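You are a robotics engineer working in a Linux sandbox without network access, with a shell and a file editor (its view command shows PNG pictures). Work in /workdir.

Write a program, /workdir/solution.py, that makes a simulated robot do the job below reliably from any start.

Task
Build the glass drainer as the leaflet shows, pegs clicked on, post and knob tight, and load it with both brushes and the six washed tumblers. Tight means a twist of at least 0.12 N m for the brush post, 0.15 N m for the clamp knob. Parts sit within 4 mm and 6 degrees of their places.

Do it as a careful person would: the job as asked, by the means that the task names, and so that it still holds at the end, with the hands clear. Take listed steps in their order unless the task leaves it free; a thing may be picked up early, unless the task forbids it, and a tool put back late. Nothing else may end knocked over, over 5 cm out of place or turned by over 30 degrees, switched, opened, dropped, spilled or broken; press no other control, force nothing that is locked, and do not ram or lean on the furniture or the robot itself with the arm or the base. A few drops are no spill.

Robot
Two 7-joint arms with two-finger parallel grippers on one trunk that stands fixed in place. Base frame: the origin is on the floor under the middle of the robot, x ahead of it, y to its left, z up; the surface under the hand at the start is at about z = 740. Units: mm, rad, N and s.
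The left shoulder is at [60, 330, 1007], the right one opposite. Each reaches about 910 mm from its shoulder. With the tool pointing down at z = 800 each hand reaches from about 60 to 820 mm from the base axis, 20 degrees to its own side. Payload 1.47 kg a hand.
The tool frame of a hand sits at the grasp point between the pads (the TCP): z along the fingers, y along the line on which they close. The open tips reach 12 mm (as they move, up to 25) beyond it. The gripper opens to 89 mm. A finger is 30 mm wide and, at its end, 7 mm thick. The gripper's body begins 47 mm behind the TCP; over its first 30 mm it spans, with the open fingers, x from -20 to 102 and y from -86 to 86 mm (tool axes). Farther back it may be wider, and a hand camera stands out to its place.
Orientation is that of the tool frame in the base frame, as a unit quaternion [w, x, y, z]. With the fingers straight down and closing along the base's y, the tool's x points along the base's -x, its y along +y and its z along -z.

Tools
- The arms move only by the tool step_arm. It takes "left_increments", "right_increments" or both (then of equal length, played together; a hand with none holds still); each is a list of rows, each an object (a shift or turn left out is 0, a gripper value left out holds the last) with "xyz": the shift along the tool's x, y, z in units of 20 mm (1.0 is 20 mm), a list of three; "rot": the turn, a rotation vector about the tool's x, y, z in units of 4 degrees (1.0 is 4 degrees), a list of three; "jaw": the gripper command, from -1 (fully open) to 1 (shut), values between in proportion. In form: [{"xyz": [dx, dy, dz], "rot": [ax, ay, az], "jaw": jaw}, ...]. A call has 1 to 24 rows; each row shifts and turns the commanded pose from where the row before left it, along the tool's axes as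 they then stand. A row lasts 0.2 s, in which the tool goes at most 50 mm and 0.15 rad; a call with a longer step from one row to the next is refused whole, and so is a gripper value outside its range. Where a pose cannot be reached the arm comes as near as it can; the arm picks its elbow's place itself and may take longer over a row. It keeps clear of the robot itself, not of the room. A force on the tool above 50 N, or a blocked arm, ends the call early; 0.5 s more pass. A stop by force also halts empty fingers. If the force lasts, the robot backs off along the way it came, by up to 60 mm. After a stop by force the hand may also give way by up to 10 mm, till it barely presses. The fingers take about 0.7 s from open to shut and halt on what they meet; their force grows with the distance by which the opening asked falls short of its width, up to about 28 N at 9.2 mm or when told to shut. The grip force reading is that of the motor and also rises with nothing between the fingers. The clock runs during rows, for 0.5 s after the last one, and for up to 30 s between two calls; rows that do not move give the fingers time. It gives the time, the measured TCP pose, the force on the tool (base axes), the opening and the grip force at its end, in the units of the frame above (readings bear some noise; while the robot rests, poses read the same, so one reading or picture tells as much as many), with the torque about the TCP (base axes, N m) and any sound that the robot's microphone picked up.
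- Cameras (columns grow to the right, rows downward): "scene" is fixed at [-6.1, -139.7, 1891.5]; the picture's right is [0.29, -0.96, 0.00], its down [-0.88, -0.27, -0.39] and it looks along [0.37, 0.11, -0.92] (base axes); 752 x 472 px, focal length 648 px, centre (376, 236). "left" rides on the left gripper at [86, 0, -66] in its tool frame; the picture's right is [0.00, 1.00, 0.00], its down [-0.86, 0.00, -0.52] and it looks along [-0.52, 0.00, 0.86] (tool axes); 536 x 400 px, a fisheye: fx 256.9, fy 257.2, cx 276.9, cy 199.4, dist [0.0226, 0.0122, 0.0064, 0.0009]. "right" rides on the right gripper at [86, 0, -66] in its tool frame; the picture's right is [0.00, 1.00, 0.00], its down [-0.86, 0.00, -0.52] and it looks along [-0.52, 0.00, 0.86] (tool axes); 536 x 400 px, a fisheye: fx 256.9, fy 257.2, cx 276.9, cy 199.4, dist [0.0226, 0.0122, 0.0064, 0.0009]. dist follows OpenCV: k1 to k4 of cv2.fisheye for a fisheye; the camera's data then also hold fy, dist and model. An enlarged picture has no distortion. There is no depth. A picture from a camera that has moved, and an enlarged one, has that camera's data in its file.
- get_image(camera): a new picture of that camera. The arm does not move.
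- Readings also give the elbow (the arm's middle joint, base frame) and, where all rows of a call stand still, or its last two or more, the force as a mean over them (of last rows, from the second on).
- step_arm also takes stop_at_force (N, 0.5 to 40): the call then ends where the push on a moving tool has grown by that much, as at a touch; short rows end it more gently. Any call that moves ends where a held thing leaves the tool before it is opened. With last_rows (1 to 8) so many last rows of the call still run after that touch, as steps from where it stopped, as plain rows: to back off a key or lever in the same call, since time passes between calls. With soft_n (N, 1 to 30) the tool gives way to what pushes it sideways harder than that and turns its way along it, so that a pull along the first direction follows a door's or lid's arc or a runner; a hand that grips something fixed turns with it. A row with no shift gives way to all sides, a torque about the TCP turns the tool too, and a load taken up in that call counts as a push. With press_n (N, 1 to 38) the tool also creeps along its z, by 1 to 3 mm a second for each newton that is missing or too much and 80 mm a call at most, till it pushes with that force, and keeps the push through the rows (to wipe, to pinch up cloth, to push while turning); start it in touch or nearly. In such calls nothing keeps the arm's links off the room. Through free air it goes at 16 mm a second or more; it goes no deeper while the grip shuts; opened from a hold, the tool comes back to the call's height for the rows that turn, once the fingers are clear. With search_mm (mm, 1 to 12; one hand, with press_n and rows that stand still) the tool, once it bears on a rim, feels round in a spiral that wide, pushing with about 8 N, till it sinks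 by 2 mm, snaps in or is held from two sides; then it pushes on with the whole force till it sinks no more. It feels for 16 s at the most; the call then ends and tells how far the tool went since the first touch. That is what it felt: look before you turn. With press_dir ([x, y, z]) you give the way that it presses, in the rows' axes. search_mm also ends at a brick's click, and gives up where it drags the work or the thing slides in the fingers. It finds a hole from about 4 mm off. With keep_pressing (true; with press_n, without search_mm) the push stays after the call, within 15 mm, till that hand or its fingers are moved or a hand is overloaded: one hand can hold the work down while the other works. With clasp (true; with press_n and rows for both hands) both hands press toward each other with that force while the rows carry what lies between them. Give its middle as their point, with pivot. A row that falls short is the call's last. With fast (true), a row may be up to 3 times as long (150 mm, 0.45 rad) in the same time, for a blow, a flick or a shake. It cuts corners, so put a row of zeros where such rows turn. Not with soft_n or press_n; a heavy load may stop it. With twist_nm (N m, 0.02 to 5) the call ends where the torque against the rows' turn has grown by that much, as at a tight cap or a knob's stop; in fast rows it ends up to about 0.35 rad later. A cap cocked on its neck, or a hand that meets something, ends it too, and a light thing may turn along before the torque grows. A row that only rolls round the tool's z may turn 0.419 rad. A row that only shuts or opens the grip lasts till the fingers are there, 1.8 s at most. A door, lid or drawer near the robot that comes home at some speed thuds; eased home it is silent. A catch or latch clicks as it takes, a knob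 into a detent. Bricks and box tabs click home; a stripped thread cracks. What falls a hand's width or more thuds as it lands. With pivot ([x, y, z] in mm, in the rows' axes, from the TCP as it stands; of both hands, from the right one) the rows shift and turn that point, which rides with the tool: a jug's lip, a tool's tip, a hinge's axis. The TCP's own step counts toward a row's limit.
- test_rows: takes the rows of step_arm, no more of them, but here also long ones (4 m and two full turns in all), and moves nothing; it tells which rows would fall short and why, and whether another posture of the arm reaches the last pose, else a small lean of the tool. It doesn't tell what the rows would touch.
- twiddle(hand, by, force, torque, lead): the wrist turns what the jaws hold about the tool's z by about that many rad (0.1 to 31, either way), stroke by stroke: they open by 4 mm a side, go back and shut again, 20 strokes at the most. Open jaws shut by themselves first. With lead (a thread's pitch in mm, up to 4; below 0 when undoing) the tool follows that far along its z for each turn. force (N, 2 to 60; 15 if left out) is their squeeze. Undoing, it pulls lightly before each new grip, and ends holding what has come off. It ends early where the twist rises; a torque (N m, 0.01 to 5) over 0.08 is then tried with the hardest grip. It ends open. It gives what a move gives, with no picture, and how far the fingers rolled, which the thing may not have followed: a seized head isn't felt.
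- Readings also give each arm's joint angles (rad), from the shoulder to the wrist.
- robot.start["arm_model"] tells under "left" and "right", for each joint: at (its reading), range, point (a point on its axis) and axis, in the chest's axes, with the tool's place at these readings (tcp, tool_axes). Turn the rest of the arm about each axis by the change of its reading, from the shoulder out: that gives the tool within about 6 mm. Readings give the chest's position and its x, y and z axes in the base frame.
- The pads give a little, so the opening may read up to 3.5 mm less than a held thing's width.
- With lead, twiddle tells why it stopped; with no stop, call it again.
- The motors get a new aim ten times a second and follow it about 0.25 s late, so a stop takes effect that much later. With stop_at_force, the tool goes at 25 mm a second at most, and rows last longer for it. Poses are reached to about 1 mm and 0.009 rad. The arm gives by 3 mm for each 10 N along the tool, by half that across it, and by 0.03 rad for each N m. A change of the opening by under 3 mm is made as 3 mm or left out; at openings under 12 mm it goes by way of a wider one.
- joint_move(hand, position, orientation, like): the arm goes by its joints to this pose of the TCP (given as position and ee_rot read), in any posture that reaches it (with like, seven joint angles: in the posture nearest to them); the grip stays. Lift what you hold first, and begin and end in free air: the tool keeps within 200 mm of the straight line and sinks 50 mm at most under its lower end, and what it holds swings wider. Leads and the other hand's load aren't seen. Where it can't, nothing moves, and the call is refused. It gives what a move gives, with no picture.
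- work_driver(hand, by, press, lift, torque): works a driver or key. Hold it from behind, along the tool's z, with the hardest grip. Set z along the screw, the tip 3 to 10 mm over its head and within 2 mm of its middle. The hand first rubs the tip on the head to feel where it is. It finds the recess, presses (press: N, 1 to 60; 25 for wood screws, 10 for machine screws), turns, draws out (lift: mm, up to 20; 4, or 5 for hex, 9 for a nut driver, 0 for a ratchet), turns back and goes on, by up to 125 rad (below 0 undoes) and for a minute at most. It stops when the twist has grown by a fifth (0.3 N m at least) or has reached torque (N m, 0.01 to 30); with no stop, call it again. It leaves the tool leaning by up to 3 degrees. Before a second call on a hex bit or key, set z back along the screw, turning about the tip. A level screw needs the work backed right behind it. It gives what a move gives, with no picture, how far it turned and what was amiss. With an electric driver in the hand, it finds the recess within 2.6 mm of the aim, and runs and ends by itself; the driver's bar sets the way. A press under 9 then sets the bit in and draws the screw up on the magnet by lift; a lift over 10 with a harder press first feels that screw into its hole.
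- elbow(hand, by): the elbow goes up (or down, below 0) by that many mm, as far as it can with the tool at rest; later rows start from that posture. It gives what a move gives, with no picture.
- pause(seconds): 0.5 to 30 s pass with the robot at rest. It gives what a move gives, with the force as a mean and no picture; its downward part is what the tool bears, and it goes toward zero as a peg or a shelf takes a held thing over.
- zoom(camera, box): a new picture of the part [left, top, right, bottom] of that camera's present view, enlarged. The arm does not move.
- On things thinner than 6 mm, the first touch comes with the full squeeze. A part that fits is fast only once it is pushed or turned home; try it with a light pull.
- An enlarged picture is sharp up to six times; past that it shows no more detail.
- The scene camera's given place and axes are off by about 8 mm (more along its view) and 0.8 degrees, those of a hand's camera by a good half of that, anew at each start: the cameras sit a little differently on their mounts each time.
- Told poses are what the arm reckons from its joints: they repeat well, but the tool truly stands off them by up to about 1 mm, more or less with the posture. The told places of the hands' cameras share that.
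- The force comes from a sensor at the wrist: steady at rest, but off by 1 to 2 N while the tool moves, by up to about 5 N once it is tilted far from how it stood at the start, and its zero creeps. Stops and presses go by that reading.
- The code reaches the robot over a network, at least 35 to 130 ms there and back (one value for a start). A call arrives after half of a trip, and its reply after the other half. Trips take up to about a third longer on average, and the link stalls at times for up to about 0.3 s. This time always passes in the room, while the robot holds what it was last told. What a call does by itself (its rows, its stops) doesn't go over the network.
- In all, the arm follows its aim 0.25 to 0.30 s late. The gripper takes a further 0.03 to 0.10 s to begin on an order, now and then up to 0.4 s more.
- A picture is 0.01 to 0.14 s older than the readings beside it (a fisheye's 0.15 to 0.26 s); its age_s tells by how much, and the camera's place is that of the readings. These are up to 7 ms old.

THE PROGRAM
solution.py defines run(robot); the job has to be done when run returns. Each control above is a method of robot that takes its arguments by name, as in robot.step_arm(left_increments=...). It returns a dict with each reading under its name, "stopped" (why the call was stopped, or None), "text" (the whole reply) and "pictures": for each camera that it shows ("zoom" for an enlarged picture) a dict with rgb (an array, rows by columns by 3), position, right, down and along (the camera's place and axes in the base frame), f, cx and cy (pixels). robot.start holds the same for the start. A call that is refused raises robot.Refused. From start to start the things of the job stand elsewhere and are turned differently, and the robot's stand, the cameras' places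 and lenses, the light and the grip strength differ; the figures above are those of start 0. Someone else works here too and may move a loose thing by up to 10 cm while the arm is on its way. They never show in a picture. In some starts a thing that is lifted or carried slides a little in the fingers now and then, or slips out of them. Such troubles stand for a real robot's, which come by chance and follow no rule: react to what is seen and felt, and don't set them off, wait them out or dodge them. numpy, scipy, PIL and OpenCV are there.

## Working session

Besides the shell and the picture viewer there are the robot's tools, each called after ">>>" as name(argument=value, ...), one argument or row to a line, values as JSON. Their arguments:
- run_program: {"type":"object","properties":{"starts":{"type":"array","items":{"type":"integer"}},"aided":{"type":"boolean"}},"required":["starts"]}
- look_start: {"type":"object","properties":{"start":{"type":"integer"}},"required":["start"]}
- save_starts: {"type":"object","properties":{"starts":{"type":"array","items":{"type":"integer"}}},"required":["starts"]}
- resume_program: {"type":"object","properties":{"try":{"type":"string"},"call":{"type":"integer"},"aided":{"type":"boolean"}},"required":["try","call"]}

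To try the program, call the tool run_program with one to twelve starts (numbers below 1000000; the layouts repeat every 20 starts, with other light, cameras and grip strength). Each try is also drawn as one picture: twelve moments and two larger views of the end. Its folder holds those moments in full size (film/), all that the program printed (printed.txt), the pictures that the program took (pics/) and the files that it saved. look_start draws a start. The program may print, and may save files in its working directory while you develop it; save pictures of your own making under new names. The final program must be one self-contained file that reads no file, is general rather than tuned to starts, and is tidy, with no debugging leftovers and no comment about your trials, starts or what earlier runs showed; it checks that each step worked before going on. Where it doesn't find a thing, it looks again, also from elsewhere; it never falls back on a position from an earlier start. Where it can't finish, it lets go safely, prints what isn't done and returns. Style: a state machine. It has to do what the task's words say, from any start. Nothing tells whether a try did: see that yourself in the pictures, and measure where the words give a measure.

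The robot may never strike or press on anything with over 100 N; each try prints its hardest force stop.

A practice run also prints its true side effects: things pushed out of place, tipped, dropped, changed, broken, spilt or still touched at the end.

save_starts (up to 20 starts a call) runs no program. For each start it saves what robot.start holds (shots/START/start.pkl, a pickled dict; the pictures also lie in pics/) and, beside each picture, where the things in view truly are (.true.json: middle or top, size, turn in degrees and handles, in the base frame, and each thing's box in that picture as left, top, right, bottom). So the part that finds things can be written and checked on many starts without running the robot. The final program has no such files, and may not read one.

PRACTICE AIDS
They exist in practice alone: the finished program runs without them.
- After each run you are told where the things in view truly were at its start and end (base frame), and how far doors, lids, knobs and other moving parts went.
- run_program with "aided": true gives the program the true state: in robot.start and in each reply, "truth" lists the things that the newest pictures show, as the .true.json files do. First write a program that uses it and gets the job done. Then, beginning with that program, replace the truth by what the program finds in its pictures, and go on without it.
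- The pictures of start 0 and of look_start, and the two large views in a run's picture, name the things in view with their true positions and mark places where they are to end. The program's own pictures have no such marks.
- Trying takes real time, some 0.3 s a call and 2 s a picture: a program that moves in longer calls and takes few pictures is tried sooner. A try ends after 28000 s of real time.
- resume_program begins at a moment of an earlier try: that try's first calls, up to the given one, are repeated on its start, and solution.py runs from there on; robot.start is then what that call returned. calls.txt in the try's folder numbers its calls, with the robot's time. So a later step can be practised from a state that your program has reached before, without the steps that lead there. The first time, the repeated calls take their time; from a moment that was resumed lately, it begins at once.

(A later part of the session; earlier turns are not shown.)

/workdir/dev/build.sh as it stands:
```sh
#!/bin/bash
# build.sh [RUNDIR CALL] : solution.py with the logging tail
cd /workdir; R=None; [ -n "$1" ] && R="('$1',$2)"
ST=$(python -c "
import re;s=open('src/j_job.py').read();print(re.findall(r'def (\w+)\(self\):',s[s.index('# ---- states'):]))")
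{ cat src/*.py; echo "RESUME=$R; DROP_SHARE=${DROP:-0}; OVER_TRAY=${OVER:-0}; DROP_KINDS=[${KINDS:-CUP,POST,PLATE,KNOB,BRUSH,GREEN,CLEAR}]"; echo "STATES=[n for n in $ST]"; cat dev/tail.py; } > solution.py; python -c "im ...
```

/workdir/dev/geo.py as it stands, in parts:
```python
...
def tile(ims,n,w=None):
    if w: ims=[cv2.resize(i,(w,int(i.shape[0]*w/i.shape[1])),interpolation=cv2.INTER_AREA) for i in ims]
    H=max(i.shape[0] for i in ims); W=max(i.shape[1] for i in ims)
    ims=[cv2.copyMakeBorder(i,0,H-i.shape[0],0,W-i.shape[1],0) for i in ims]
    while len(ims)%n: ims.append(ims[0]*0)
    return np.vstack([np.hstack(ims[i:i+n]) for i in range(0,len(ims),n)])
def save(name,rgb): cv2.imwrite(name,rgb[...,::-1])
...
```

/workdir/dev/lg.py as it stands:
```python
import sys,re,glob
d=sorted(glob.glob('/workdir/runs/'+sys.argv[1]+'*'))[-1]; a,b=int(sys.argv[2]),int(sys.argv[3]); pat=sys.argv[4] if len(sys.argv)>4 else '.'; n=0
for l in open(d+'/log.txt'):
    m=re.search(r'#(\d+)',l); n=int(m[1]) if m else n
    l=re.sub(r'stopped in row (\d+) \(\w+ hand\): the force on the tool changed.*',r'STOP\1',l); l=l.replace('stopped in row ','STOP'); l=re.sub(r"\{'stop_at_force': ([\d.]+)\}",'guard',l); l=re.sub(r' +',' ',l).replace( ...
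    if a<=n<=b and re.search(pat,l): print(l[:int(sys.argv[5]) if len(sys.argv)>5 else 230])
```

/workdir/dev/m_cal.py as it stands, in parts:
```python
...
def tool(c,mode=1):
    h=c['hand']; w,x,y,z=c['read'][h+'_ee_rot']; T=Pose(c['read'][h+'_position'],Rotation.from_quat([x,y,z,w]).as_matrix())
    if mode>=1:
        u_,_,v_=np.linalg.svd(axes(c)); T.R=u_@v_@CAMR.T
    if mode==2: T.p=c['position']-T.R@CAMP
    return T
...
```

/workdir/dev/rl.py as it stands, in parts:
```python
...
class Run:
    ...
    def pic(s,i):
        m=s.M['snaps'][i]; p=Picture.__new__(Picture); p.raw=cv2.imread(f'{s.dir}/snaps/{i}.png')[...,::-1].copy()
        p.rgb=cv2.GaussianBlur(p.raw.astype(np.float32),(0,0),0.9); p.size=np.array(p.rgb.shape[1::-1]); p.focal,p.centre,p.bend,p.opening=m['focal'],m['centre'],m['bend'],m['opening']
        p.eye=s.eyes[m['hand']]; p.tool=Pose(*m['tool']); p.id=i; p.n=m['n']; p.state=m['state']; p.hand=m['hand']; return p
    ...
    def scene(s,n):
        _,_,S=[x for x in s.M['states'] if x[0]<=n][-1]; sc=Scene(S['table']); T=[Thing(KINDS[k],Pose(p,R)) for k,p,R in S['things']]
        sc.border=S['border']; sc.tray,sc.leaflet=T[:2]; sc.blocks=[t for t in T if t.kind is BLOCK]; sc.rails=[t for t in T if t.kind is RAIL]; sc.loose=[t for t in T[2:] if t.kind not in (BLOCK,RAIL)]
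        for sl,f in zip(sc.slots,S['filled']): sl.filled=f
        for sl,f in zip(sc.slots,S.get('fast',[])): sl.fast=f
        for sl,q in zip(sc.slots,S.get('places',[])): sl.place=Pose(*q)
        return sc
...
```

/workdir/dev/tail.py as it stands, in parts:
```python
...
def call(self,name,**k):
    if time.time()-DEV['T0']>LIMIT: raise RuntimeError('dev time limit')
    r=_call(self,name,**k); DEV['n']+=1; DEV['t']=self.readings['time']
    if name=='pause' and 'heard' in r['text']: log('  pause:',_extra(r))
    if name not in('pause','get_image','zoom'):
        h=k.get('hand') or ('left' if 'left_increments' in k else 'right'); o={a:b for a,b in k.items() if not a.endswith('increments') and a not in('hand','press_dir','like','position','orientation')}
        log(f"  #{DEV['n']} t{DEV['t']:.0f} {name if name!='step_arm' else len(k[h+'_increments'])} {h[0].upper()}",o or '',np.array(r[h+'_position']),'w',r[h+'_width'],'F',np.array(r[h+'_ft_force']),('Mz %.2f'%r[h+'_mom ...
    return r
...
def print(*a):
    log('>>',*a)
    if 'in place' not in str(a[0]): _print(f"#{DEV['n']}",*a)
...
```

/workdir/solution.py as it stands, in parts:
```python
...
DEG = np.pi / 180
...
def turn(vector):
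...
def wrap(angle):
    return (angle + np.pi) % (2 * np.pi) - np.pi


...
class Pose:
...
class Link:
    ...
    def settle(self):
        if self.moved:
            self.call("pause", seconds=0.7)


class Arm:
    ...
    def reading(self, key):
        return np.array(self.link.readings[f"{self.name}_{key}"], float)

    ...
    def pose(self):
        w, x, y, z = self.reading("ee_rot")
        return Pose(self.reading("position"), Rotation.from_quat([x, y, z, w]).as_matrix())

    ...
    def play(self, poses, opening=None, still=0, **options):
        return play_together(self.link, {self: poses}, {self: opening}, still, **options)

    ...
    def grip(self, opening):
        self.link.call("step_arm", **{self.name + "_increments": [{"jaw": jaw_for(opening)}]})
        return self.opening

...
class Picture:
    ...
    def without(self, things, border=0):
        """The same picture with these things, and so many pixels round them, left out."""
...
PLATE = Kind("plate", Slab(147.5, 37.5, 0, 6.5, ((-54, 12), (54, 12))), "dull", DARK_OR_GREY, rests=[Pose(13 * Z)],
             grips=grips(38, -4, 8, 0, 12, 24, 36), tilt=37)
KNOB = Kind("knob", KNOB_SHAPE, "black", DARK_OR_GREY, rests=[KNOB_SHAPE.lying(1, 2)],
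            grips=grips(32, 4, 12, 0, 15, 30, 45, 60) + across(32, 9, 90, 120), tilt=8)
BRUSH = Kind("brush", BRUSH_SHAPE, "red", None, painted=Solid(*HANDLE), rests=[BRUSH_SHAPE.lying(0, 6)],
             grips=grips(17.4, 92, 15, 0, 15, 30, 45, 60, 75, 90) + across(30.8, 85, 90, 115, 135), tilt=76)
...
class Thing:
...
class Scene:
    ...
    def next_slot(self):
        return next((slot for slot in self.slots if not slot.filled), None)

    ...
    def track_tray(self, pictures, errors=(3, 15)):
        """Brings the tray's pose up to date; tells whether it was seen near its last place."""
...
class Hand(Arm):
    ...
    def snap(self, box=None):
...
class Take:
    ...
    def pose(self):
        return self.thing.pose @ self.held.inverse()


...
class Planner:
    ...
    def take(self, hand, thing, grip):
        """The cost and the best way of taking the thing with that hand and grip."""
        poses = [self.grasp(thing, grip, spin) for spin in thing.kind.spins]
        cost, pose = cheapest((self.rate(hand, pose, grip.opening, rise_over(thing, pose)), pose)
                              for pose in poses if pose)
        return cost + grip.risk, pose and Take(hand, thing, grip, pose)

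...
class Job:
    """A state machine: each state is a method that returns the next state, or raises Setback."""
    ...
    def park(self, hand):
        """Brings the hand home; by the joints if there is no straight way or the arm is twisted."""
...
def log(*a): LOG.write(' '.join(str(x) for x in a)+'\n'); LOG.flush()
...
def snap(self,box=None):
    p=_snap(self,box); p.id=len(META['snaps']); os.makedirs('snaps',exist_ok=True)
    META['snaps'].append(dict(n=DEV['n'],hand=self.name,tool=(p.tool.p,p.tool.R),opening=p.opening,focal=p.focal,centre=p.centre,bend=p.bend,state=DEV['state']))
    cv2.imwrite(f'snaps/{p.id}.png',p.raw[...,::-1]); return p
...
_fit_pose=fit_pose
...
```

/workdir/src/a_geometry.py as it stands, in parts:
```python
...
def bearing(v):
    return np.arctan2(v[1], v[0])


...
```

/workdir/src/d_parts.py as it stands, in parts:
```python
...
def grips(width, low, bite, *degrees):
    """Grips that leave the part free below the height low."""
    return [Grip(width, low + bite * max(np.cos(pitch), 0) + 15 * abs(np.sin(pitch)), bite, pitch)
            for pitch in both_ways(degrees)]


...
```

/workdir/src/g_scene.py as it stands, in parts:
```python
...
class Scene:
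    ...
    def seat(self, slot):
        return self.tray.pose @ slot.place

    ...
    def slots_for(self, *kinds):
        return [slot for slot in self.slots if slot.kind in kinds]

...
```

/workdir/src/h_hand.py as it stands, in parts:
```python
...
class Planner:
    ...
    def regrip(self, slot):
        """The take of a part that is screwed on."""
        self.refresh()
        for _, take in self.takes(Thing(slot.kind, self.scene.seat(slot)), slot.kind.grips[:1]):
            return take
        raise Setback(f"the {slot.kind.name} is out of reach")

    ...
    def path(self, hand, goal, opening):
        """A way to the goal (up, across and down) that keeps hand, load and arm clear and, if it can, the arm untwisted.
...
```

```bash
cd /workdir; python dev/lg.py 041_start50 280 400 "== (choose|approach)"; sed -i "s/if DEV\['state'\]=='tighten' else ''/if DEV['state'] in('tighten','square') else ''/" dev/tail.py; cat dev/fake.py | head -80
```

```text
== choose #280 t562 real891 cup
== approach #280 t562 real892 cup
== choose #298 t589 real928 cup
== approach #298 t589 real928 post
== choose #357 t762 real1253 post
== approach #359 t769 real1260 plate
== choose #378 t800 real1308 plate
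== approach #378 t800 real1308 knob
from lib import *
import time,types
KINDS={k.name:k for k in (TRAY,LEAFLET,BLOCK,RAIL,PEG,CUP,POST,PLATE,KNOB,BRUSH,GREEN,CLEAR)}
class Kin(FakeRobot):
    def __init__(s,n):
        super().__init__(n); s.r=dict(s.start); l=Link(s); s.A={h:Arm(l,h) for h in('left','right')}; s.aim={h:s.A[h].pose for h in s.A}; s.q={h:s.A[h].joints for h in s.A}; s.rows=0; s.slack=9
    def out(s,text=''):
        for h in s.A:
            x,y,z,w=Rotation.from_matrix(s.aim[h].R).as_quat(); s.r.update({h+'_position':s.aim[h].p,h+'_ee_rot':[w,x,y,z],h+'_joint angles':s.q[h]})
        return dict(s.r,stopped=None,text=text)
    def step_arm(s,**k):
        for h in s.A:
            for row in k.get(h+'_increments',[]):
                s.aim[h]=s.aim[h]@Pose(np.array(row.get('xyz',[0,0,0]))*20,turn(np.array(row.get('rot',[0,0,0]))*4*DEG)); s.rows+=1
                s.q[h],short=s.A[h].chain.solve(s.q[h],s.aim[h]); s.slack=min(s.slack,s.A[h].chain.slack(s.q[h]))
                if 'jaw' in row: s.r[h+'_width']=(1-row['jaw'])/2*89
        return s.out()
    def joint_move(s,hand,position,orientation,like):
        w,x,y,z=orientation; s.aim[hand]=Pose(position,Rotation.from_quat([x,y,z,w]).as_matrix()); s.q[hand]=np.array(like); return s.out()
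def load_scene(sc,n):
    sc.table,sc.border,T=pickle.load(open(f'/workdir/data/g7_{n}.pkl','rb')); T=[Thing(KINDS[k],Pose(p,R)) for k,p,R in T]
    sc.tray,sc.leaflet=T[:2]; sc.blocks=[t for t in T if t.kind is BLOCK]; sc.rails=[t for t in T if t.kind is RAIL]; sc.loose=[t for t in T[2:] if t.kind not in (BLOCK,RAIL)]
def dry(n,verbose=False):
    rb=Kin(n); J=Job(rb); sc=J.scene; t0=time.time()
    for h in J.hands: J.park(h)
    load_scene(sc,n); log=[]; worst=(0,'')
    for i in range(34):
        try:
            rb.slack=9
            if J.choose()!=J.approach: break
            h,take,goal=J.hand,J.take,J.goal; th=take.thing; gp=goal.pose(take.held)
            tag=f"{th.kind.name[:3]}{h.name[0].upper()}{take.grip.pitch/DEG:.0f}"+('' if goal.slot else '^' if goal.part.axis[2]>0.8 else '_')
            c2=J.planner.rate(h,gp,take.grip.width+LET_GO,25); take.cost=J.planner.rate(h,take.pose,take.opening,25); log.append(tag.replace('R0','R').replace('L0','L'))
            worst=max(worst,(round(take.cost),tag+' take'),(round(c2),tag+' put'))
            if verbose: print(tag,th.pose.p,round(take.cost),'->',gp.p,round(c2),'lean',round(lean_of(take.pose)/DEG),round(lean_of(gp)/DEG),f'{time.time()-t0:.0f}')
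            J.travel(h,take.pose.shifted(rise_over(th,take.pose)*Z),take.opening); h.move(take.pose); h.grip(take.grip.width)
            sc.loose.remove(th); h.load,h.load_width=Thing(th.kind,take.held),take.grip.width
            J.travel(h,gp.shifted(goal.approach*Z))
            if goal.slot: h.move(gp); J.release(); pose=J.planner.viewpoint(h,sc.seat(J.slot).p,300,bearing(h.aim.R[:,0]),10*DEG); pose and J.travel(h,pose,89); log[-1]+='' if pose else '?'
            else: J.set_down()
            tw=h.twist(h.joints,h.aim); log[-1]+=f'(tw{tw:.1f})' if tw>1.3 else ''
            if rb.slack<0.05: log[-1]+=f'(slack{rb.slack:.2f})'
        except Setback as e:
            log.append(f'!!{e}!!'); break
    print(n,f't{time.time()-t0:.0f} rows{rb.rows}',' '.join(log),worst,flush=True)
    return J
if __name__=='__main__':
    for n in sys.argv[1:]: dry(int(n),len(sys.argv)==2)
```

```bash
cd /workdir; bash dev/build.sh 041_start50 298; cat >> solution.py <<'E'
LIMIT=1500
_insert=Job.insert; _check=Job.check; _choose=Job.choose
def insert(self):
    if self.slot.kind is PLATE: self.goal.part=self.goal.part@Pose(R=turn(8*DEG*Z))
    return _insert(self)
def check(self): 
    self.slot.doubted=False; return self.choose
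def choose(self):
    if self.scene.next_slot.kind is BRUSH and not self.scene.slack: return None
    return _choose(self)
Job.insert=insert; Job.check=check; Job.choose=choose
E
```

```text
(no output)
```

>>> resume_program(
  try="041_start50",
  call=298,
)

```text
start 50: the program crashed; ended at 1049 s after 134 calls; force stops 0; side effects: dr knob is still touched; picture: runs/042_start50/film.png
truly, at the start (base frame, mm): 
truly, at the end (base frame, mm): 
#336 post tightened to 0.29 N m
#407 knob tightened to 0.26 N m
#412 the plate's holes are 7.4 mm off their places
calls 432 sim 1049 real 1502
Traceback (most recent call last):
  File "solution.py", line 2246, in run
    J.run()
    ~~~~~^^
  File "solution.py", line 1771, in run
    state = state()
  File "solution.py", line 2200, in g
    try: r=f(self)
           ~^^^^^^
  File "solution.py", line 2066, in tighten
    twist = hand.wrench(TORQUES[slot.kind])
  File "solution.py", line 1404, in wrench
    self.play([self.aim @ Pose(R=turn(step * Z))], still=2)
    ~~~~~~~~~^^^^^^^^^^^^^^^^^^^^^^^^^^^^^^^^^^^^^^^^^^^^^^
  File "solution.py", line 261, in play
    return play_together(self.link, {self: poses}, {self: opening}, still, **options)
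  File "solution.py", line 309, in play_together
    reply = link.call("step_arm", **arguments, **options)
  File "solution.py", line 2162, in call
    if time.time()-DEV['T0']>LIMIT: raise RuntimeError('dev time limit')
                                    ^^^^^^^^^^^^^^^^^^^^^^^^^^^^^^^^^^^^
RuntimeError: dev time limit
```

```bash
cd /workdir; python dev/lg.py 042 298 500 "" 200 | grep -v "fit .* tray" | sed -n '12,200p' | cut -c1-170
```

```text
 fit 1 post pic1 e3 sup 0.90 tool-d [-0.2 0.2 0.1] mid [-0.1 0.1 0.1] rot [-0.2 -0.1 -0.] at [550.5 -94.4 789.5]
== insert #307 t605 real637 post
 #309 t607 4 R [550.8 -94.6 879.9] w 20.0 F [0.5 0.2 -1.]
 #310 t609 9 R guard [550.8 -95.4 856.5] w 20.0 F [0.7 -0.5 0.2] STOP9
 #311 t611 4 R {'press_n': 5} [550.8 -95.3 856.5] w 20.0 F [-1.5 -1.8 5.5]
 gap post 5N before 5.9 after 5.9 off [0.4 -0.3]
== screw #311 t611 real648 post
 #312 t673 twiddle R {'by': np.int64(31), 'lead': np.float64(1.25), 'force': 20, 'torque': 0.06} [550.5 -95.7 854.5] w 30.8 F [0.6 0.1 -0.3] fingers rolled: 18.5 | stroke
 #313 t710 twiddle R {'by': np.int64(31), 'lead': np.float64(1.25), 'force': 20, 'torque': 0.06} [551.1 -95.9 853.5] w 30.8 F [0.5 0.3 -0.1] the twist at the fingers roll
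 #314 t710 1 R [551.1 -95.9 853.5] w 34.0 F [0.5 0.2 -0.2]
 #315 t712 5 R [550.8 -95.5 925.] w 34.0 F [0.4 -0.1 -0.1]
== choose #315 t712 real841 post
 plan right pitch 0 [550.4 -94.8 751.1] -> [550.4 -94.8 751.1] slot
== regrip #315 t712 real842 post
 #316 t716 16 R [550. -94.5 924.7] w 42.0 F [0.6 -0.1 -0.4]
 #319 t718 1 R [550.8 -94.6 912.9] w 42.0 F [0.6 0.3 -0.1]
 #320 t722 13 R guard [550.8 -94.1 851.6] w 42.0 F [0.4 0. 0.]
== tighten #320 t722 real853 post
 #322 t724 1 R [550.9 -94.6 852.] w 19.6 F [0.8 -1.3 0.] Mz -0.02
 #323 t726 3 R [550.9 -94.6 852.] w 19.6 F [0.8 -0.5 -0.3] Mz 0.07
 #324 t727 3 R [551.1 -94.6 851.7] w 19.6 F [0.6 -0.4 -0.3] Mz 0.12
 #325 t728 3 R [551.1 -94.6 851.7] w 19.6 F [0.4 0. -0.3] Mz 0.11
 #326 t729 3 R [551.1 -94.6 851.6] w 19.6 F [0.5 -0.1 -0.4] Mz 0.12
 #327 t730 3 R [551.1 -94.6 851.6] w 19.6 F [0.3 0. -0.1] Mz 0.15
 #328 t732 3 R [551.1 -94.7 851.6] w 19.6 F [0.3 0.2 -0.2] Mz 0.15
 #329 t733 3 R [551.1 -94.7 851.6] w 19.6 F [0.5 0.2 -0.1] Mz 0.17
 #330 t734 3 R [551.1 -94.7 851.6] w 19.6 F [0.5 0.2 -0.2] Mz 0.18
 #331 t736 3 R [551.1 -94.7 851.6] w 19.6 F [0.5 0. 0.] Mz 0.18
 #332 t737 3 R [551.1 -94.7 851.6] w 19.6 F [0.5 -0.1 0.] Mz 0.18
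 #333 t738 3 R [551.1 -94.7 851.6] w 19.6 F [0.5 -0.1 -0.1] Mz 0.19
 #334 t739 3 R [551.1 -94.7 851.5] w 19.6 F [0.4 0.1 -0.4] Mz 0.17
 #335 t740 3 R [551.1 -94.8 851.5] w 19.6 F [0.6 -0.1 -0.4] Mz 0.17
 #336 t742 3 R [551.2 -94.8 851.5] w 19.6 F [0.9 -0.1 -0.2] Mz 0.27
>> post tightened to 0.29 N m
== release #336 t742 real897 post
 #337 t743 1 R [550.4 -94.4 851.9] w 33.6 F [0.5 0.1 0.1]
 #338 t744 5 R [550.5 -94.7 925.6] w 33.6 F [0.4 0.1 0.]
== choose #338 t744 real901 post
 #339 t748 16 R [492.3 -670.8 1040.8] w 33.6 F [0.6 0. -0.3]
 #340 t750 joint_move R [490.1 -670.5 1040.5] w 33.6 F [0.9 0.2 -0.2]
 plan left pitch 36 [448.8 376. 753.1] -> [550.3 -94.4 856.5] slot
== approach #340 t750 real907 plate
 #341 t755 24 L [446.5 385.4 813.5] w 59.6 F [1.5 -0.2 1.2]
 #342 t756 1 L [446.6 385.6 813.8] w 59.6 F [1.5 -0.3 1.3]
 fit 4 plate pic4 e10 sup 0.99 tool-d [1.1 -0.1 0.8] mid [1.1 -0.1 0.8] rot [-0.1 -0. 0.2] at [449.1 374.7 753.1]
== pick #344 t758 real916 plate
 #345 t759 1 L [448.4 383.9 801.1] w 59.6 F [1. -0.6 1.1]
 #346 t760 5 L guard [448.1 384.1 777.] w 59.2 F [1.5 -0.4 1.5]
 #347 t762 1 L [448.1 384.1 777.] w 37.9 F [1.3 -0.2 1.4]
== carry #347 t762 real920 plate
 #348 t767 22 L [541.5 -93.2 926.] w 37.9 F [1.8 -0.7 0.4]
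 fit 5 plate pic5 e3 sup 0.81 tool-d [-0.5 -0.2 0.3] mid [-0.5 -0.2 0.3] rot [0.1 -0.2 -0.] at [550.6 -93.5 902.]
== insert #350 t768 real932 plate
 #352 t770 4 L [542.4 -95.8 915.3] w 37.9 F [1.9 -0.5 0.]
 #353 t773 10 L guard [542.6 -95.3 882.6] w 37.9 F [1.6 -0.7 1.1] STOP10
 #354 t774 4 L {'press_n': 5} [542.6 -95.4 882.5] w 37.9 F [0.4 0.7 5.4]
 gap plate 5N before 1.6 after 1.5 off [0.5 -0.1]
== release #354 t774 real947 plate
 #355 t776 1 L [542.6 -95.3 882.4] w 51.9 F [1.8 -0.8 0.7]
 #356 t777 4 L [542.8 -96. 914.7] w 51.9 F [1.7 -0.7 0.8]
== choose #356 t777 real951 plate
 plan left pitch 0 [374.8 297.7 740.1] -> [551.4 -94.8 863.1] slot
== approach #356 t777 real952 knob
 #357 t782 21 L [375.2 297.5 805.8] w 54.7 F [0.8 0.6 0.3]
 fit 7 knob pic7 e10 sup 1.00 tool-d [0.5 0.6 -0.] mid [0.5 0.6 -0.] rot [0. -0. 0.3] at [375.3 297.1 740.1]
== pick #359 t784 real960 knob
 #360 t785 1 L [375.2 296.8 796.3] w 54.7 F [1. 0.9 0.3]
 #361 t786 6 L guard [375.9 297.2 768.9] w 54.7 F [0.9 1. 0.3]
 #362 t788 1 L [375.7 297.3 768.6] w 31.6 F [0.6 1. 0.3]
== carry #362 t788 real965 knob
 #363 t793 21 L [551.6 -94.6 929.1] w 31.6 F [0.3 0.9 0.2]
 fit 8 knob pic8 e3 sup 1.00 tool-d [-0.1 -0.4 -0.3] mid [-0. -0.4 -0.3] rot [0. -0.2 0.] at [551.1 -94.1 900.8]
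== insert #365 t794 real978 knob
 #367 t796 4 L [551.8 -94.9 918.5] w 31.6 F [1. 0.9 0.2]
 #368 t798 8 L guard [551.5 -95.2 901.1] w 31.6 F [0.5 -0.3 0.4] STOP7
 #369 t799 4 L {'press_n': 5} [551.6 -95.2 901.] w 31.6 F [-1. -0.3 4.4]
 gap knob 5N before 9.8 after 9.7 off [0. -0.9]
== screw #369 t799 real990 knob
 #370 t864 twiddle L {'by': np.int64(31), 'lead': np.float64(1.25), 'force': 20, 'torque': 0.06} [551.4 -95. 897.] w 47.6 F [0.8 0.5 0.2] fingers rolled: 19.373 | strokes
 #371 t926 twiddle L {'by': np.int64(31), 'lead': np.float64(1.25), 'force': 20, 'torque': 0.06} [551.6 -95. 893.6] w 47.6 F [0.9 0.5 0.4] fingers rolled: 15.708 | stroke
 #372 t951 twiddle L {'by': np.int64(31), 'lead': np.float64(1.25), 'force': 20, 'torque': 0.06} [551.3 -95.2 893.] w 47.2 F [1. 0.4 0.2] the twist at the fingers rolled:
 #373 t952 1 L [551.3 -95.2 893.] w 47.2 F [1.2 0.4 0.2]
 #374 t953 4 L [551.2 -95.1 932.] w 46.8 F [0.8 0.2 0.2]
== choose #374 t953 real1298 knob
 #375 t959 24 L [487.7 669.8 1039.2] w 47.2 F [0.9 0.5 0.3]
 plan right pitch 0 [551.2 -94.1 863.1] -> [551.2 -94.1 863.1] slot
== regrip #375 t959 real1304 knob
 #376 t963 16 R [549.5 -93.8 932.] w 53.6 F [0.5 0. -0.1]
 #379 t965 1 R [551.1 -94.3 919.8] w 53.6 F [0.5 -0.1 0.]
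 #380 t967 6 R guard [550.2 -94.5 891.5] w 53.6 F [0.5 0.1 0.]
== square #380 t967 real1314 knob
 #381 t973 twiddle R {'by': np.float64(-0.5), 'lead': np.float64(-1.25), 'force': 20} [550.3 -94.8 891.8] w 47.6 F [0.5 0.4 -0.3] Mz -0.02 fingers rolled: -0.506 | stroke
 #382 t974 6 R [550.9 -94. 891.9] w 59.6 F [0.8 0.1 -0.2] Mz -0.02
 #383 t976 4 R guard [551.5 -93.2 886.7] w 59.6 F [0.4 -0.4 1.1] Mz -0.02 STOP4
 #384 t977 1 R [549.1 -94.6 890.8] w 59.6 F [0.5 0. -0.4] Mz -0.02
== tighten #384 t977 real1336 knob
 #386 t979 1 R [549.3 -94.8 891.2] w 31.6 F [0.4 -0.7 -0.1] Mz -0.02
 #387 t981 3 R [549.3 -94.8 891.2] w 31.6 F [0.7 -0.1 0.] Mz 0.00
 #388 t982 3 R [549.3 -94.7 891.1] w 31.6 F [0.7 0.1 -0.1] Mz -0.01
 #389 t983 3 R [549.3 -94.7 891.1] w 31.6 F [0.4 0. -0.2] Mz -0.02
 #390 t984 3 R [549.3 -94.6 891.1] w 31.6 F [1. 0.3 0.] Mz 0.00
 #391 t986 3 R [549.3 -94.5 891.1] w 31.6 F [0.8 0.3 -0.2] Mz 0.01
 #392 t987 3 R [549.3 -94.5 891.1] w 31.6 F [0.6 0.1 0.2] Mz 0.02
 #393 t988 3 R [549.4 -94.4 891.1] w 31.6 F [0.7 0.2 0.2] Mz 0.02
 #394 t989 3 R [549.4 -94.3 891.1] w 31.6 F [0.8 0. 0.1] Mz 0.06
 #395 t991 3 R [549.4 -94.3 891.1] w 31.6 F [1. 0. -0.2] Mz 0.07
 #396 t992 3 R [549.5 -94.2 891.] w 31.6 F [0.4 0.4 -0.1] Mz 0.08
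 #397 t993 3 R [549.5 -94.2 891.] w 31.6 F [0.8 0.4 -0.2] Mz 0.13
 #398 t994 3 R [549.5 -94.1 891.] w 31.6 F [0.7 0.3 -0.3] Mz 0.12
 #399 t996 3 R [549.5 -94.1 891.] w 31.6 F [0.9 -0.1 0.1] Mz 0.13
 #400 t997 3 R [549.5 -94.1 891.] w 31.6 F [1. -0.3 0.] Mz 0.15
 #401 t998 3 R [549.7 -93.8 891.] w 31.6 F [0.9 -0.2 0.] Mz 0.15
 #402 t999 3 R [549.7 -93.8 891.] w 31.6 F [0.5 -0.2 -0.1] Mz 0.14
 #403 t1000 3 R [549.7 -93.8 891.] w 31.6 F [0.7 -0.4 -0.1] Mz 0.19
 #404 t1002 3 R [549.7 -93.8 891.] w 31.6 F [0.5 -0.3 0.1] Mz 0.15
 #405 t1003 3 R [549.7 -93.8 891.] w 31.6 F [1. 0.7 -0.1] Mz 0.16
 #406 t1004 3 R [549.7 -93.8 891.] w 31.6 F [0.8 0.4 -0.2] Mz 0.16
 #407 t1006 3 R [549.7 -93.8 891.] w 31.6 F [2.1 1.8 -0.2] Mz 0.24
>> knob tightened to 0.26 N m
== release #407 t1006 real1411 knob
 #408 t1007 1 R [549.6 -93.9 891.] w 46.1 F [0.4 0.2 -0.3]
 #409 t1008 4 R [549.9 -95. 932.] w 46.1 F [0.6 0.3 -0.1]
== gauge_plate #409 t1008 real1415 knob
 #410 t1010 6 R [546.7 -90.1 1068.3] w 88.8 F [0.6 0.1 -0.3]
 fit 12 plate pic11 e10 sup 0.76 tool-d [-0.1 -0.2 -0.] mid [-0.1 -0.2 -0.] rot [1.3 -0. -7.5] at [550.9 -93.4 856.4]
>> the plate's holes are 7.4 mm off their places
== choose #412 t1011 real1420 knob
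 plan right pitch 0 [550.8 -93.6 862.9] -> [551.2 -94.1 863.1] slot
== regrip #412 t1011 real1420 knob
 #413 t1014 9 R [550.3 -94. 931.8] w 54.0 F [0.5 -0.1 0.]
 #416 t1016 1 R [550.9 -93.6 918.9] w 54.0 F [0.7 0.1 -0.1]
 #417 t1018 6 R guard [550.6 -93.5 890.6] w 54.0 F [0.7 -0.2 0.]
== square #417 t1018 real1428 knob
 #418 t1031 twiddle R {'by': np.float64(-0.5), 'lead': np.float64(-1.25), 'force': 20} [550.5 -94.4 892.] w 48.0 F [0.8 0.1 -0.2] Mz -0.03 fingers rolled: -0.506 | stroke
 #419 t1033 6 R [550.8 -93.8 892.] w 60.1 F [0.7 -0.3 -0.2] Mz -0.03
 #420 t1034 4 R guard [550.9 -94.1 886.3] w 60.1 F [0.3 0.5 0.7] Mz -0.01 STOP4
 #421 t1035 1 R [549.6 -94. 891.6] w 60.1 F [0.5 0. -0.2] Mz -0.03
== tighten #421 t1035 real1468 knob
 #423 t1038 1 R [549.8 -94.4 891.7] w 31.2 F [-1.1 -1.8 0.7] Mz -0.04
 #424 t1039 3 R [549.8 -94.3 891.7] w 31.2 F [-1.2 -2.6 0.6] Mz 0.01
 #425 t1040 3 R [549.9 -94.3 891.6] w 31.2 F [-1. -2.5 0.9] Mz 0.04
 #426 t1042 3 R [549.9 -94.2 891.6] w 31.2 F [-1.1 -2.4 0.8] Mz 0.06
 #427 t1043 3 R [549.9 -94.1 891.6] w 31.2 F [-1.3 -2.1 0.5] Mz 0.07
 #428 t1044 3 R [549.9 -94.2 891.6] w 31.2 F [0.3 -0.5 0.1] Mz 0.07
 #429 t1045 3 R [549.9 -94.1 891.6] w 31.2 F [0.3 -0.4 -0.1] Mz 0.12
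 #430 t1046 3 R [549.9 -94.1 891.6] w 31.2 F [0.7 -0.1 0.] Mz 0.13
 #431 t1048 3 R [549.9 -94.1 891.6] w 31.2 F [0.5 -0.1 0.] Mz 0.12
 #432 t1049 3 R [549.9 -94.1 891.6] w 31.2 F [0.5 0. 0.1] Mz 0.14
Traceback (most recent call last):
 File "solution.py", line 2246, in run
 J.run()
 ~~~~~^^
 File "solution.py", line 1771, in run
 state = state()
 File "solution.py", line 2200, in g
 try: r=f(self)
 ~^^^^^^
 File "solution.py", line 2066, in tighten
 twist = hand.wrench(TORQUES[slot.kind])
 File "solution.py", line 1404, in wrench
 self.play([self.aim @ Pose(R=turn(step * Z))], still=2)
 ~~~~~~~~~^^^^^^^^^^^^^^^^^^^^^^^^^^^^^^^^^^^^^^^^^^^^^^
 File "solution.py", line 261, in play
 return play_together(self.link, {self: poses}, {self: opening}, still, **options)
 File "solution.py", line 309, in play_together
 reply = link.call("step_arm", **arguments, **options)
 File "solution.py", line 2162, in call
 if time.time()-DEV['T0']>LIMIT: raise RuntimeError('dev time limit')
 ^^^^^^^^^^^^^^^^^^^^^^^^^^^^^^^^^^^^
RuntimeError: dev time limit
```

```bash
cd /workdir; ls runs/042_start50/film; sed -n '379,386p' runs/042_start50/calls.txt | cut -c1-300; grep -n "def tip_reach" -A22 src/*.py | head -60; grep -E "#38[2-4] " runs/042_start50/log.txt
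```

```text
00_0s.png
01_36s.png
02_65s.png
03_119s.png
04_153s.png
05_224s.png
06_280s.png
07_401s.png
08_499s.png
09_749s.png
10_926s.png
11_1049s.png
379 965.2 s step_arm
380 967.1 s step_arm
381 972.7 s twiddle
382 974.5 s step_arm
383 976.0 s step_arm
384 976.8 s step_arm
385 978.1 s pause
386 979.4 s step_arm
src/c_vision.py:12:def tip_reach(opening):
src/c_vision.py-13-    """How far the finger tips stand beyond the TCP; they move on links of 55 mm."""
src/c_vision.py-14-    return np.sqrt(55.0 ** 2 - (opening / 2 - 9) ** 2) - 29.9
src/c_vision.py-15-
src/c_vision.py-16-
src/c_vision.py-17-def hand_boxes(opening):
src/c_vision.py-18-    """The hand as boxes in the tool frame: ranges of x, y and z."""
src/c_vision.py-19-    half, tip = opening / 2, tip_reach(opening)
src/c_vision.py-20-    knuckle = 52 + 0.78 * half
src/c_vision.py-21-    finger = [((-16, 16), (half, half + 7), (tip - 40, tip)),
src/c_vision.py-22-              ((-8, 8), (half, half + 14), (tip - 40, tip - 9)),
src/c_vision.py-23-              ((-15, 15), (half + 1, half + 20), (tip - 50, tip - 35)),
src/c_vision.py-24-              ((-10, 10), (half + 8, knuckle), (tip - 72, tip - 47)),
src/c_vision.py-25-              ((-10, 10), (40, knuckle), (-88, tip - 62))]
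src/c_vision.py-26-    body = [((-24, 24), (-50, 50), (-75, -46)), ((-36, 36), (-50, 50), (-150, -75)), ((-46, 46), (-46, 46), (-200, -150)),
src/c_vision.py-27-            ((-58, -30), (-22, 22), (-114, -76)), ((30, 80), (-6, 6), (-126, -80)), ((70, 108), (-13, 13), (-98, -60))]
src/c_vision.py-28-    return np.array(finger + [(x, (-y[1], -y[0]), z) for x, y, z in finger] + body, float)
src/c_vision.py-29-
src/c_vision.py-30-
src/c_vision.py-31-def box_points(box, spacing):
src/c_vision.py-32-    """Points over the faces of a box."""
src/c_vision.py-33-    steps = [np.linspace(low, high, 2 + int((high - low) / spacing)) for low, high in box]
src/c_vision.py-34-    points = np.stack(np.meshgrid(*steps), -1).reshape(-1, 3)
  #382 t974 6 R  [550.9 -94.  891.9] w 59.6 F [ 0.8  0.1 -0.2] Mz -0.02  
  #383 t976 4 R {'stop_at_force': 4.0} [551.5 -93.2 886.7] w 59.6 F [ 0.4 -0.4  1.1] Mz -0.02 stopped in row 4  
  #384 t977 1 R  [549.1 -94.6 890.8] w 59.6 F [ 0.5  0.  -0.4] Mz -0.02  
== tighten #384 t977 real1336 knob
```

```bash
cd /workdir; cat > /tmp/a.py <<'E'
import sys; sys.path.insert(0,'/workdir/dev')
from rl import *
R=Run('042_start50')
sc=R.scene(412)
for i in (10,11,12):
    p=R.pic(i); print(i,p.state,p.tool.p,bearing(p.tool.R[:,1])/DEG)
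plate,=sc.slots_for(PLATE); s=sc.seat(plate); print(s.p,bearing(s.R[:,0])/DEG)
g=PLATE.grips[0]; q=s@g.pose; print(g.pitch,q.p,bearing(q.R[:,1])/DEG, g.opening)
save('/workdir/tmp/a.png',tile([cv2.resize(R.pic(i).raw,(536,400)) for i in (10,12)],2))
E
rm -f tmp/*.png; python /tmp/a.py
```

```text
10 regrip [549.5 -94.2 932. ] -94.47447177628966
11 gauge_plate [ 546.7  -90.2 1068.1] -140.36294413927564
12 regrip [550.4 -94.1 932. ] -94.72031838836148
[550.83 -93.64 856.43] -4.420061218864767
0.0 [550.82 -93.64 876.61] -94.42006108977257 60.0
```

View /workdir/tmp/a.png

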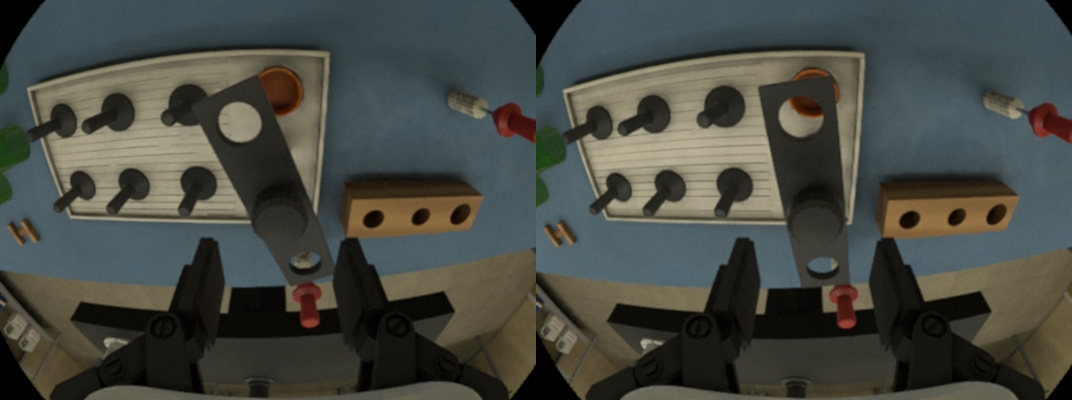

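```bash
cd /workdir; bash dev/build.sh 042_start50 374; cat >> solution.py <<'E'
LIMIT=2400
def EXPERIMENT(J):
    sc=J.scene; J.hand=J.hands[0]; J.park(J.hand); J.slot=sc.slots_for(KNOB)[0]; J.take=J.planner.regrip(J.slot); J.hand=h=J.take.hand; J.regrip()
    plate,=sc.slots_for(PLATE); S={'p':sc.seat(plate)@Pose(R=turn(30*DEG*Z)),'a':0}
    def look():
        pic=h.snap(); ok=sc.track_tray([pic.without([Thing(PLATE,S['p'])])])
        q,s=_fit_pose(PLATE,S['p'],[pic],10); S['p']=q
        log(f"      LOOK tray {bearing(sc.tray.pose.R[:,0])/DEG:.1f} {ok} plate rel {wrap(bearing(q.R[:,0])-bearing(sc.seat(plate).R[:,0]))/DEG:.1f} sup {s:.2f}")
    look()
    def sweep(step,n,limit):
        h.link.moved=True; h.link.settle(); zero=h.reading('moment')[2]; h.grip(0); out=[]
        for i in range(n):
            h.play([h.aim@Pose(R=turn(step*DEG*Z))],still=2); a=h.reading('moment')[2]-zero; h.link.settle(); b=h.reading('moment')[2]-zero
            S['a']+=step; log(f"      ANG {S['a']:.1f} twist {a:.2f} mean {b:.2f} w {h.opening}")
            if i%3==2: look()
            if abs(b)>limit: break
        look(); h.grip(46)
    sweep(2,26,0.5); sweep(-3,6,0.5); sweep(2,14,0.5)
    return None
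E
sed -i 's/^DEV_X//' solution.py
```

```text
(no output)
```

>>> resume_program(
  try="042_start50",
  call=374,
)

```text
start 50: the program ran to its end; ended at 1110 s after 126 calls; force stops 0; side effects: none; picture: runs/043_start50/film.png
truly, at the start (base frame, mm): 
truly, at the end (base frame, mm): 
#500 not done: 2 x brush, 3 x green tumbler, 3 x clear tumbler, knob (not tight)
calls 500 sim 1110 real 1135
```

```bash
cd /workdir; grep -E "LOOK|ANG|heard|Error|setback" runs/043_start50/log.txt | sed 's/ \+/ /g' | paste -sd'|' | sed 's/| LOOK/\n LOOK/g; s/ANG //g; s/twist //g; s/mean //g'
```

```text
 LOOK tray -94.4 True plate rel 24.3 sup 0.34| 2.0 0.15 0.09 w 31.6| 4.0 0.14 0.10 w 31.6| 6.0 0.16 0.11 w 31.6
 LOOK tray -94.4 True plate rel 12.5 sup 0.83| 8.0 0.16 0.09 w 31.6| 10.0 0.21 0.12 w 31.6| 12.0 0.18 0.12 w 31.6
 LOOK tray -94.4 True plate rel 7.3 sup 0.89| 14.0 0.23 0.14 w 31.6| 16.0 0.26 0.16 w 31.6| 18.0 0.22 0.15 w 31.6
 LOOK tray -94.4 True plate rel 7.1 sup 0.81| 20.0 0.26 0.16 w 31.6| 22.0 0.29 0.19 w 31.6| 24.0 0.32 0.23 w 31.6
 LOOK tray -94.5 True plate rel 7.0 sup 0.78| 26.0 0.40 0.29 w 31.6| 28.0 0.34 0.25 w 31.6| 30.0 0.30 0.24 w 31.2
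 LOOK tray -94.5 True plate rel 6.9 sup 0.83| 32.0 0.31 0.23 w 31.2| 34.0 0.43 0.29 w 31.2| 36.0 0.45 0.32 w 30.8
 LOOK tray -94.5 True plate rel 7.3 sup 0.80| 38.0 0.50 0.33 w 30.8| 40.0 0.53 0.40 w 30.8| 42.0 0.54 0.43 w 30.8
 LOOK tray -94.5 True plate rel 7.1 sup 0.84| 44.0 0.60 0.44 w 30.8| 46.0 0.62 0.47 w 30.8| 48.0 0.48 0.42 w 31.2
 LOOK tray -94.6 True plate rel 6.9 sup 0.81| 50.0 0.51 0.42 w 31.2| 52.0 0.48 0.41 w 31.6
 LOOK tray -94.6 True plate rel 6.9 sup 0.80| 49.0 -0.15 -0.15 w 31.6| 46.0 -0.17 -0.11 w 31.6| 43.0 -0.19 -0.14 w 31.6
 LOOK tray -94.5 True plate rel 13.8 sup 0.68| 40.0 -0.14 -0.09 w 31.6| 37.0 -0.16 -0.11 w 31.2| 34.0 -0.14 -0.10 w 31.2
 LOOK tray -94.5 True plate rel 19.5 sup 0.78
 LOOK tray -94.5 True plate rel 19.5 sup 0.80| 36.0 0.17 0.16 w 31.2| 38.0 0.17 0.16 w 31.2| 40.0 0.19 0.21 w 31.2
 LOOK tray -94.7 True plate rel 14.3 sup 0.74| 42.0 0.19 0.17 w 31.2| 44.0 0.20 0.18 w 31.2| 46.0 0.21 0.17 w 31.2
 LOOK tray -94.5 True plate rel 8.3 sup 0.75| 48.0 0.38 0.31 w 31.2| 50.0 0.54 0.42 w 31.2| 52.0 0.46 0.37 w 31.6
 LOOK tray -94.6 True plate rel 6.8 sup 0.80| 54.0 0.47 0.38 w 31.6| 56.0 0.46 0.42 w 31.6| 58.0 0.40 0.33 w 32.1
 LOOK tray -94.7 True plate rel 6.7 sup 0.76| 60.0 0.35 0.20 w 32.1| 62.0 0.37 0.31 w 32.1
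 LOOK tray -94.7 True plate rel 6.7 sup 0.72
```

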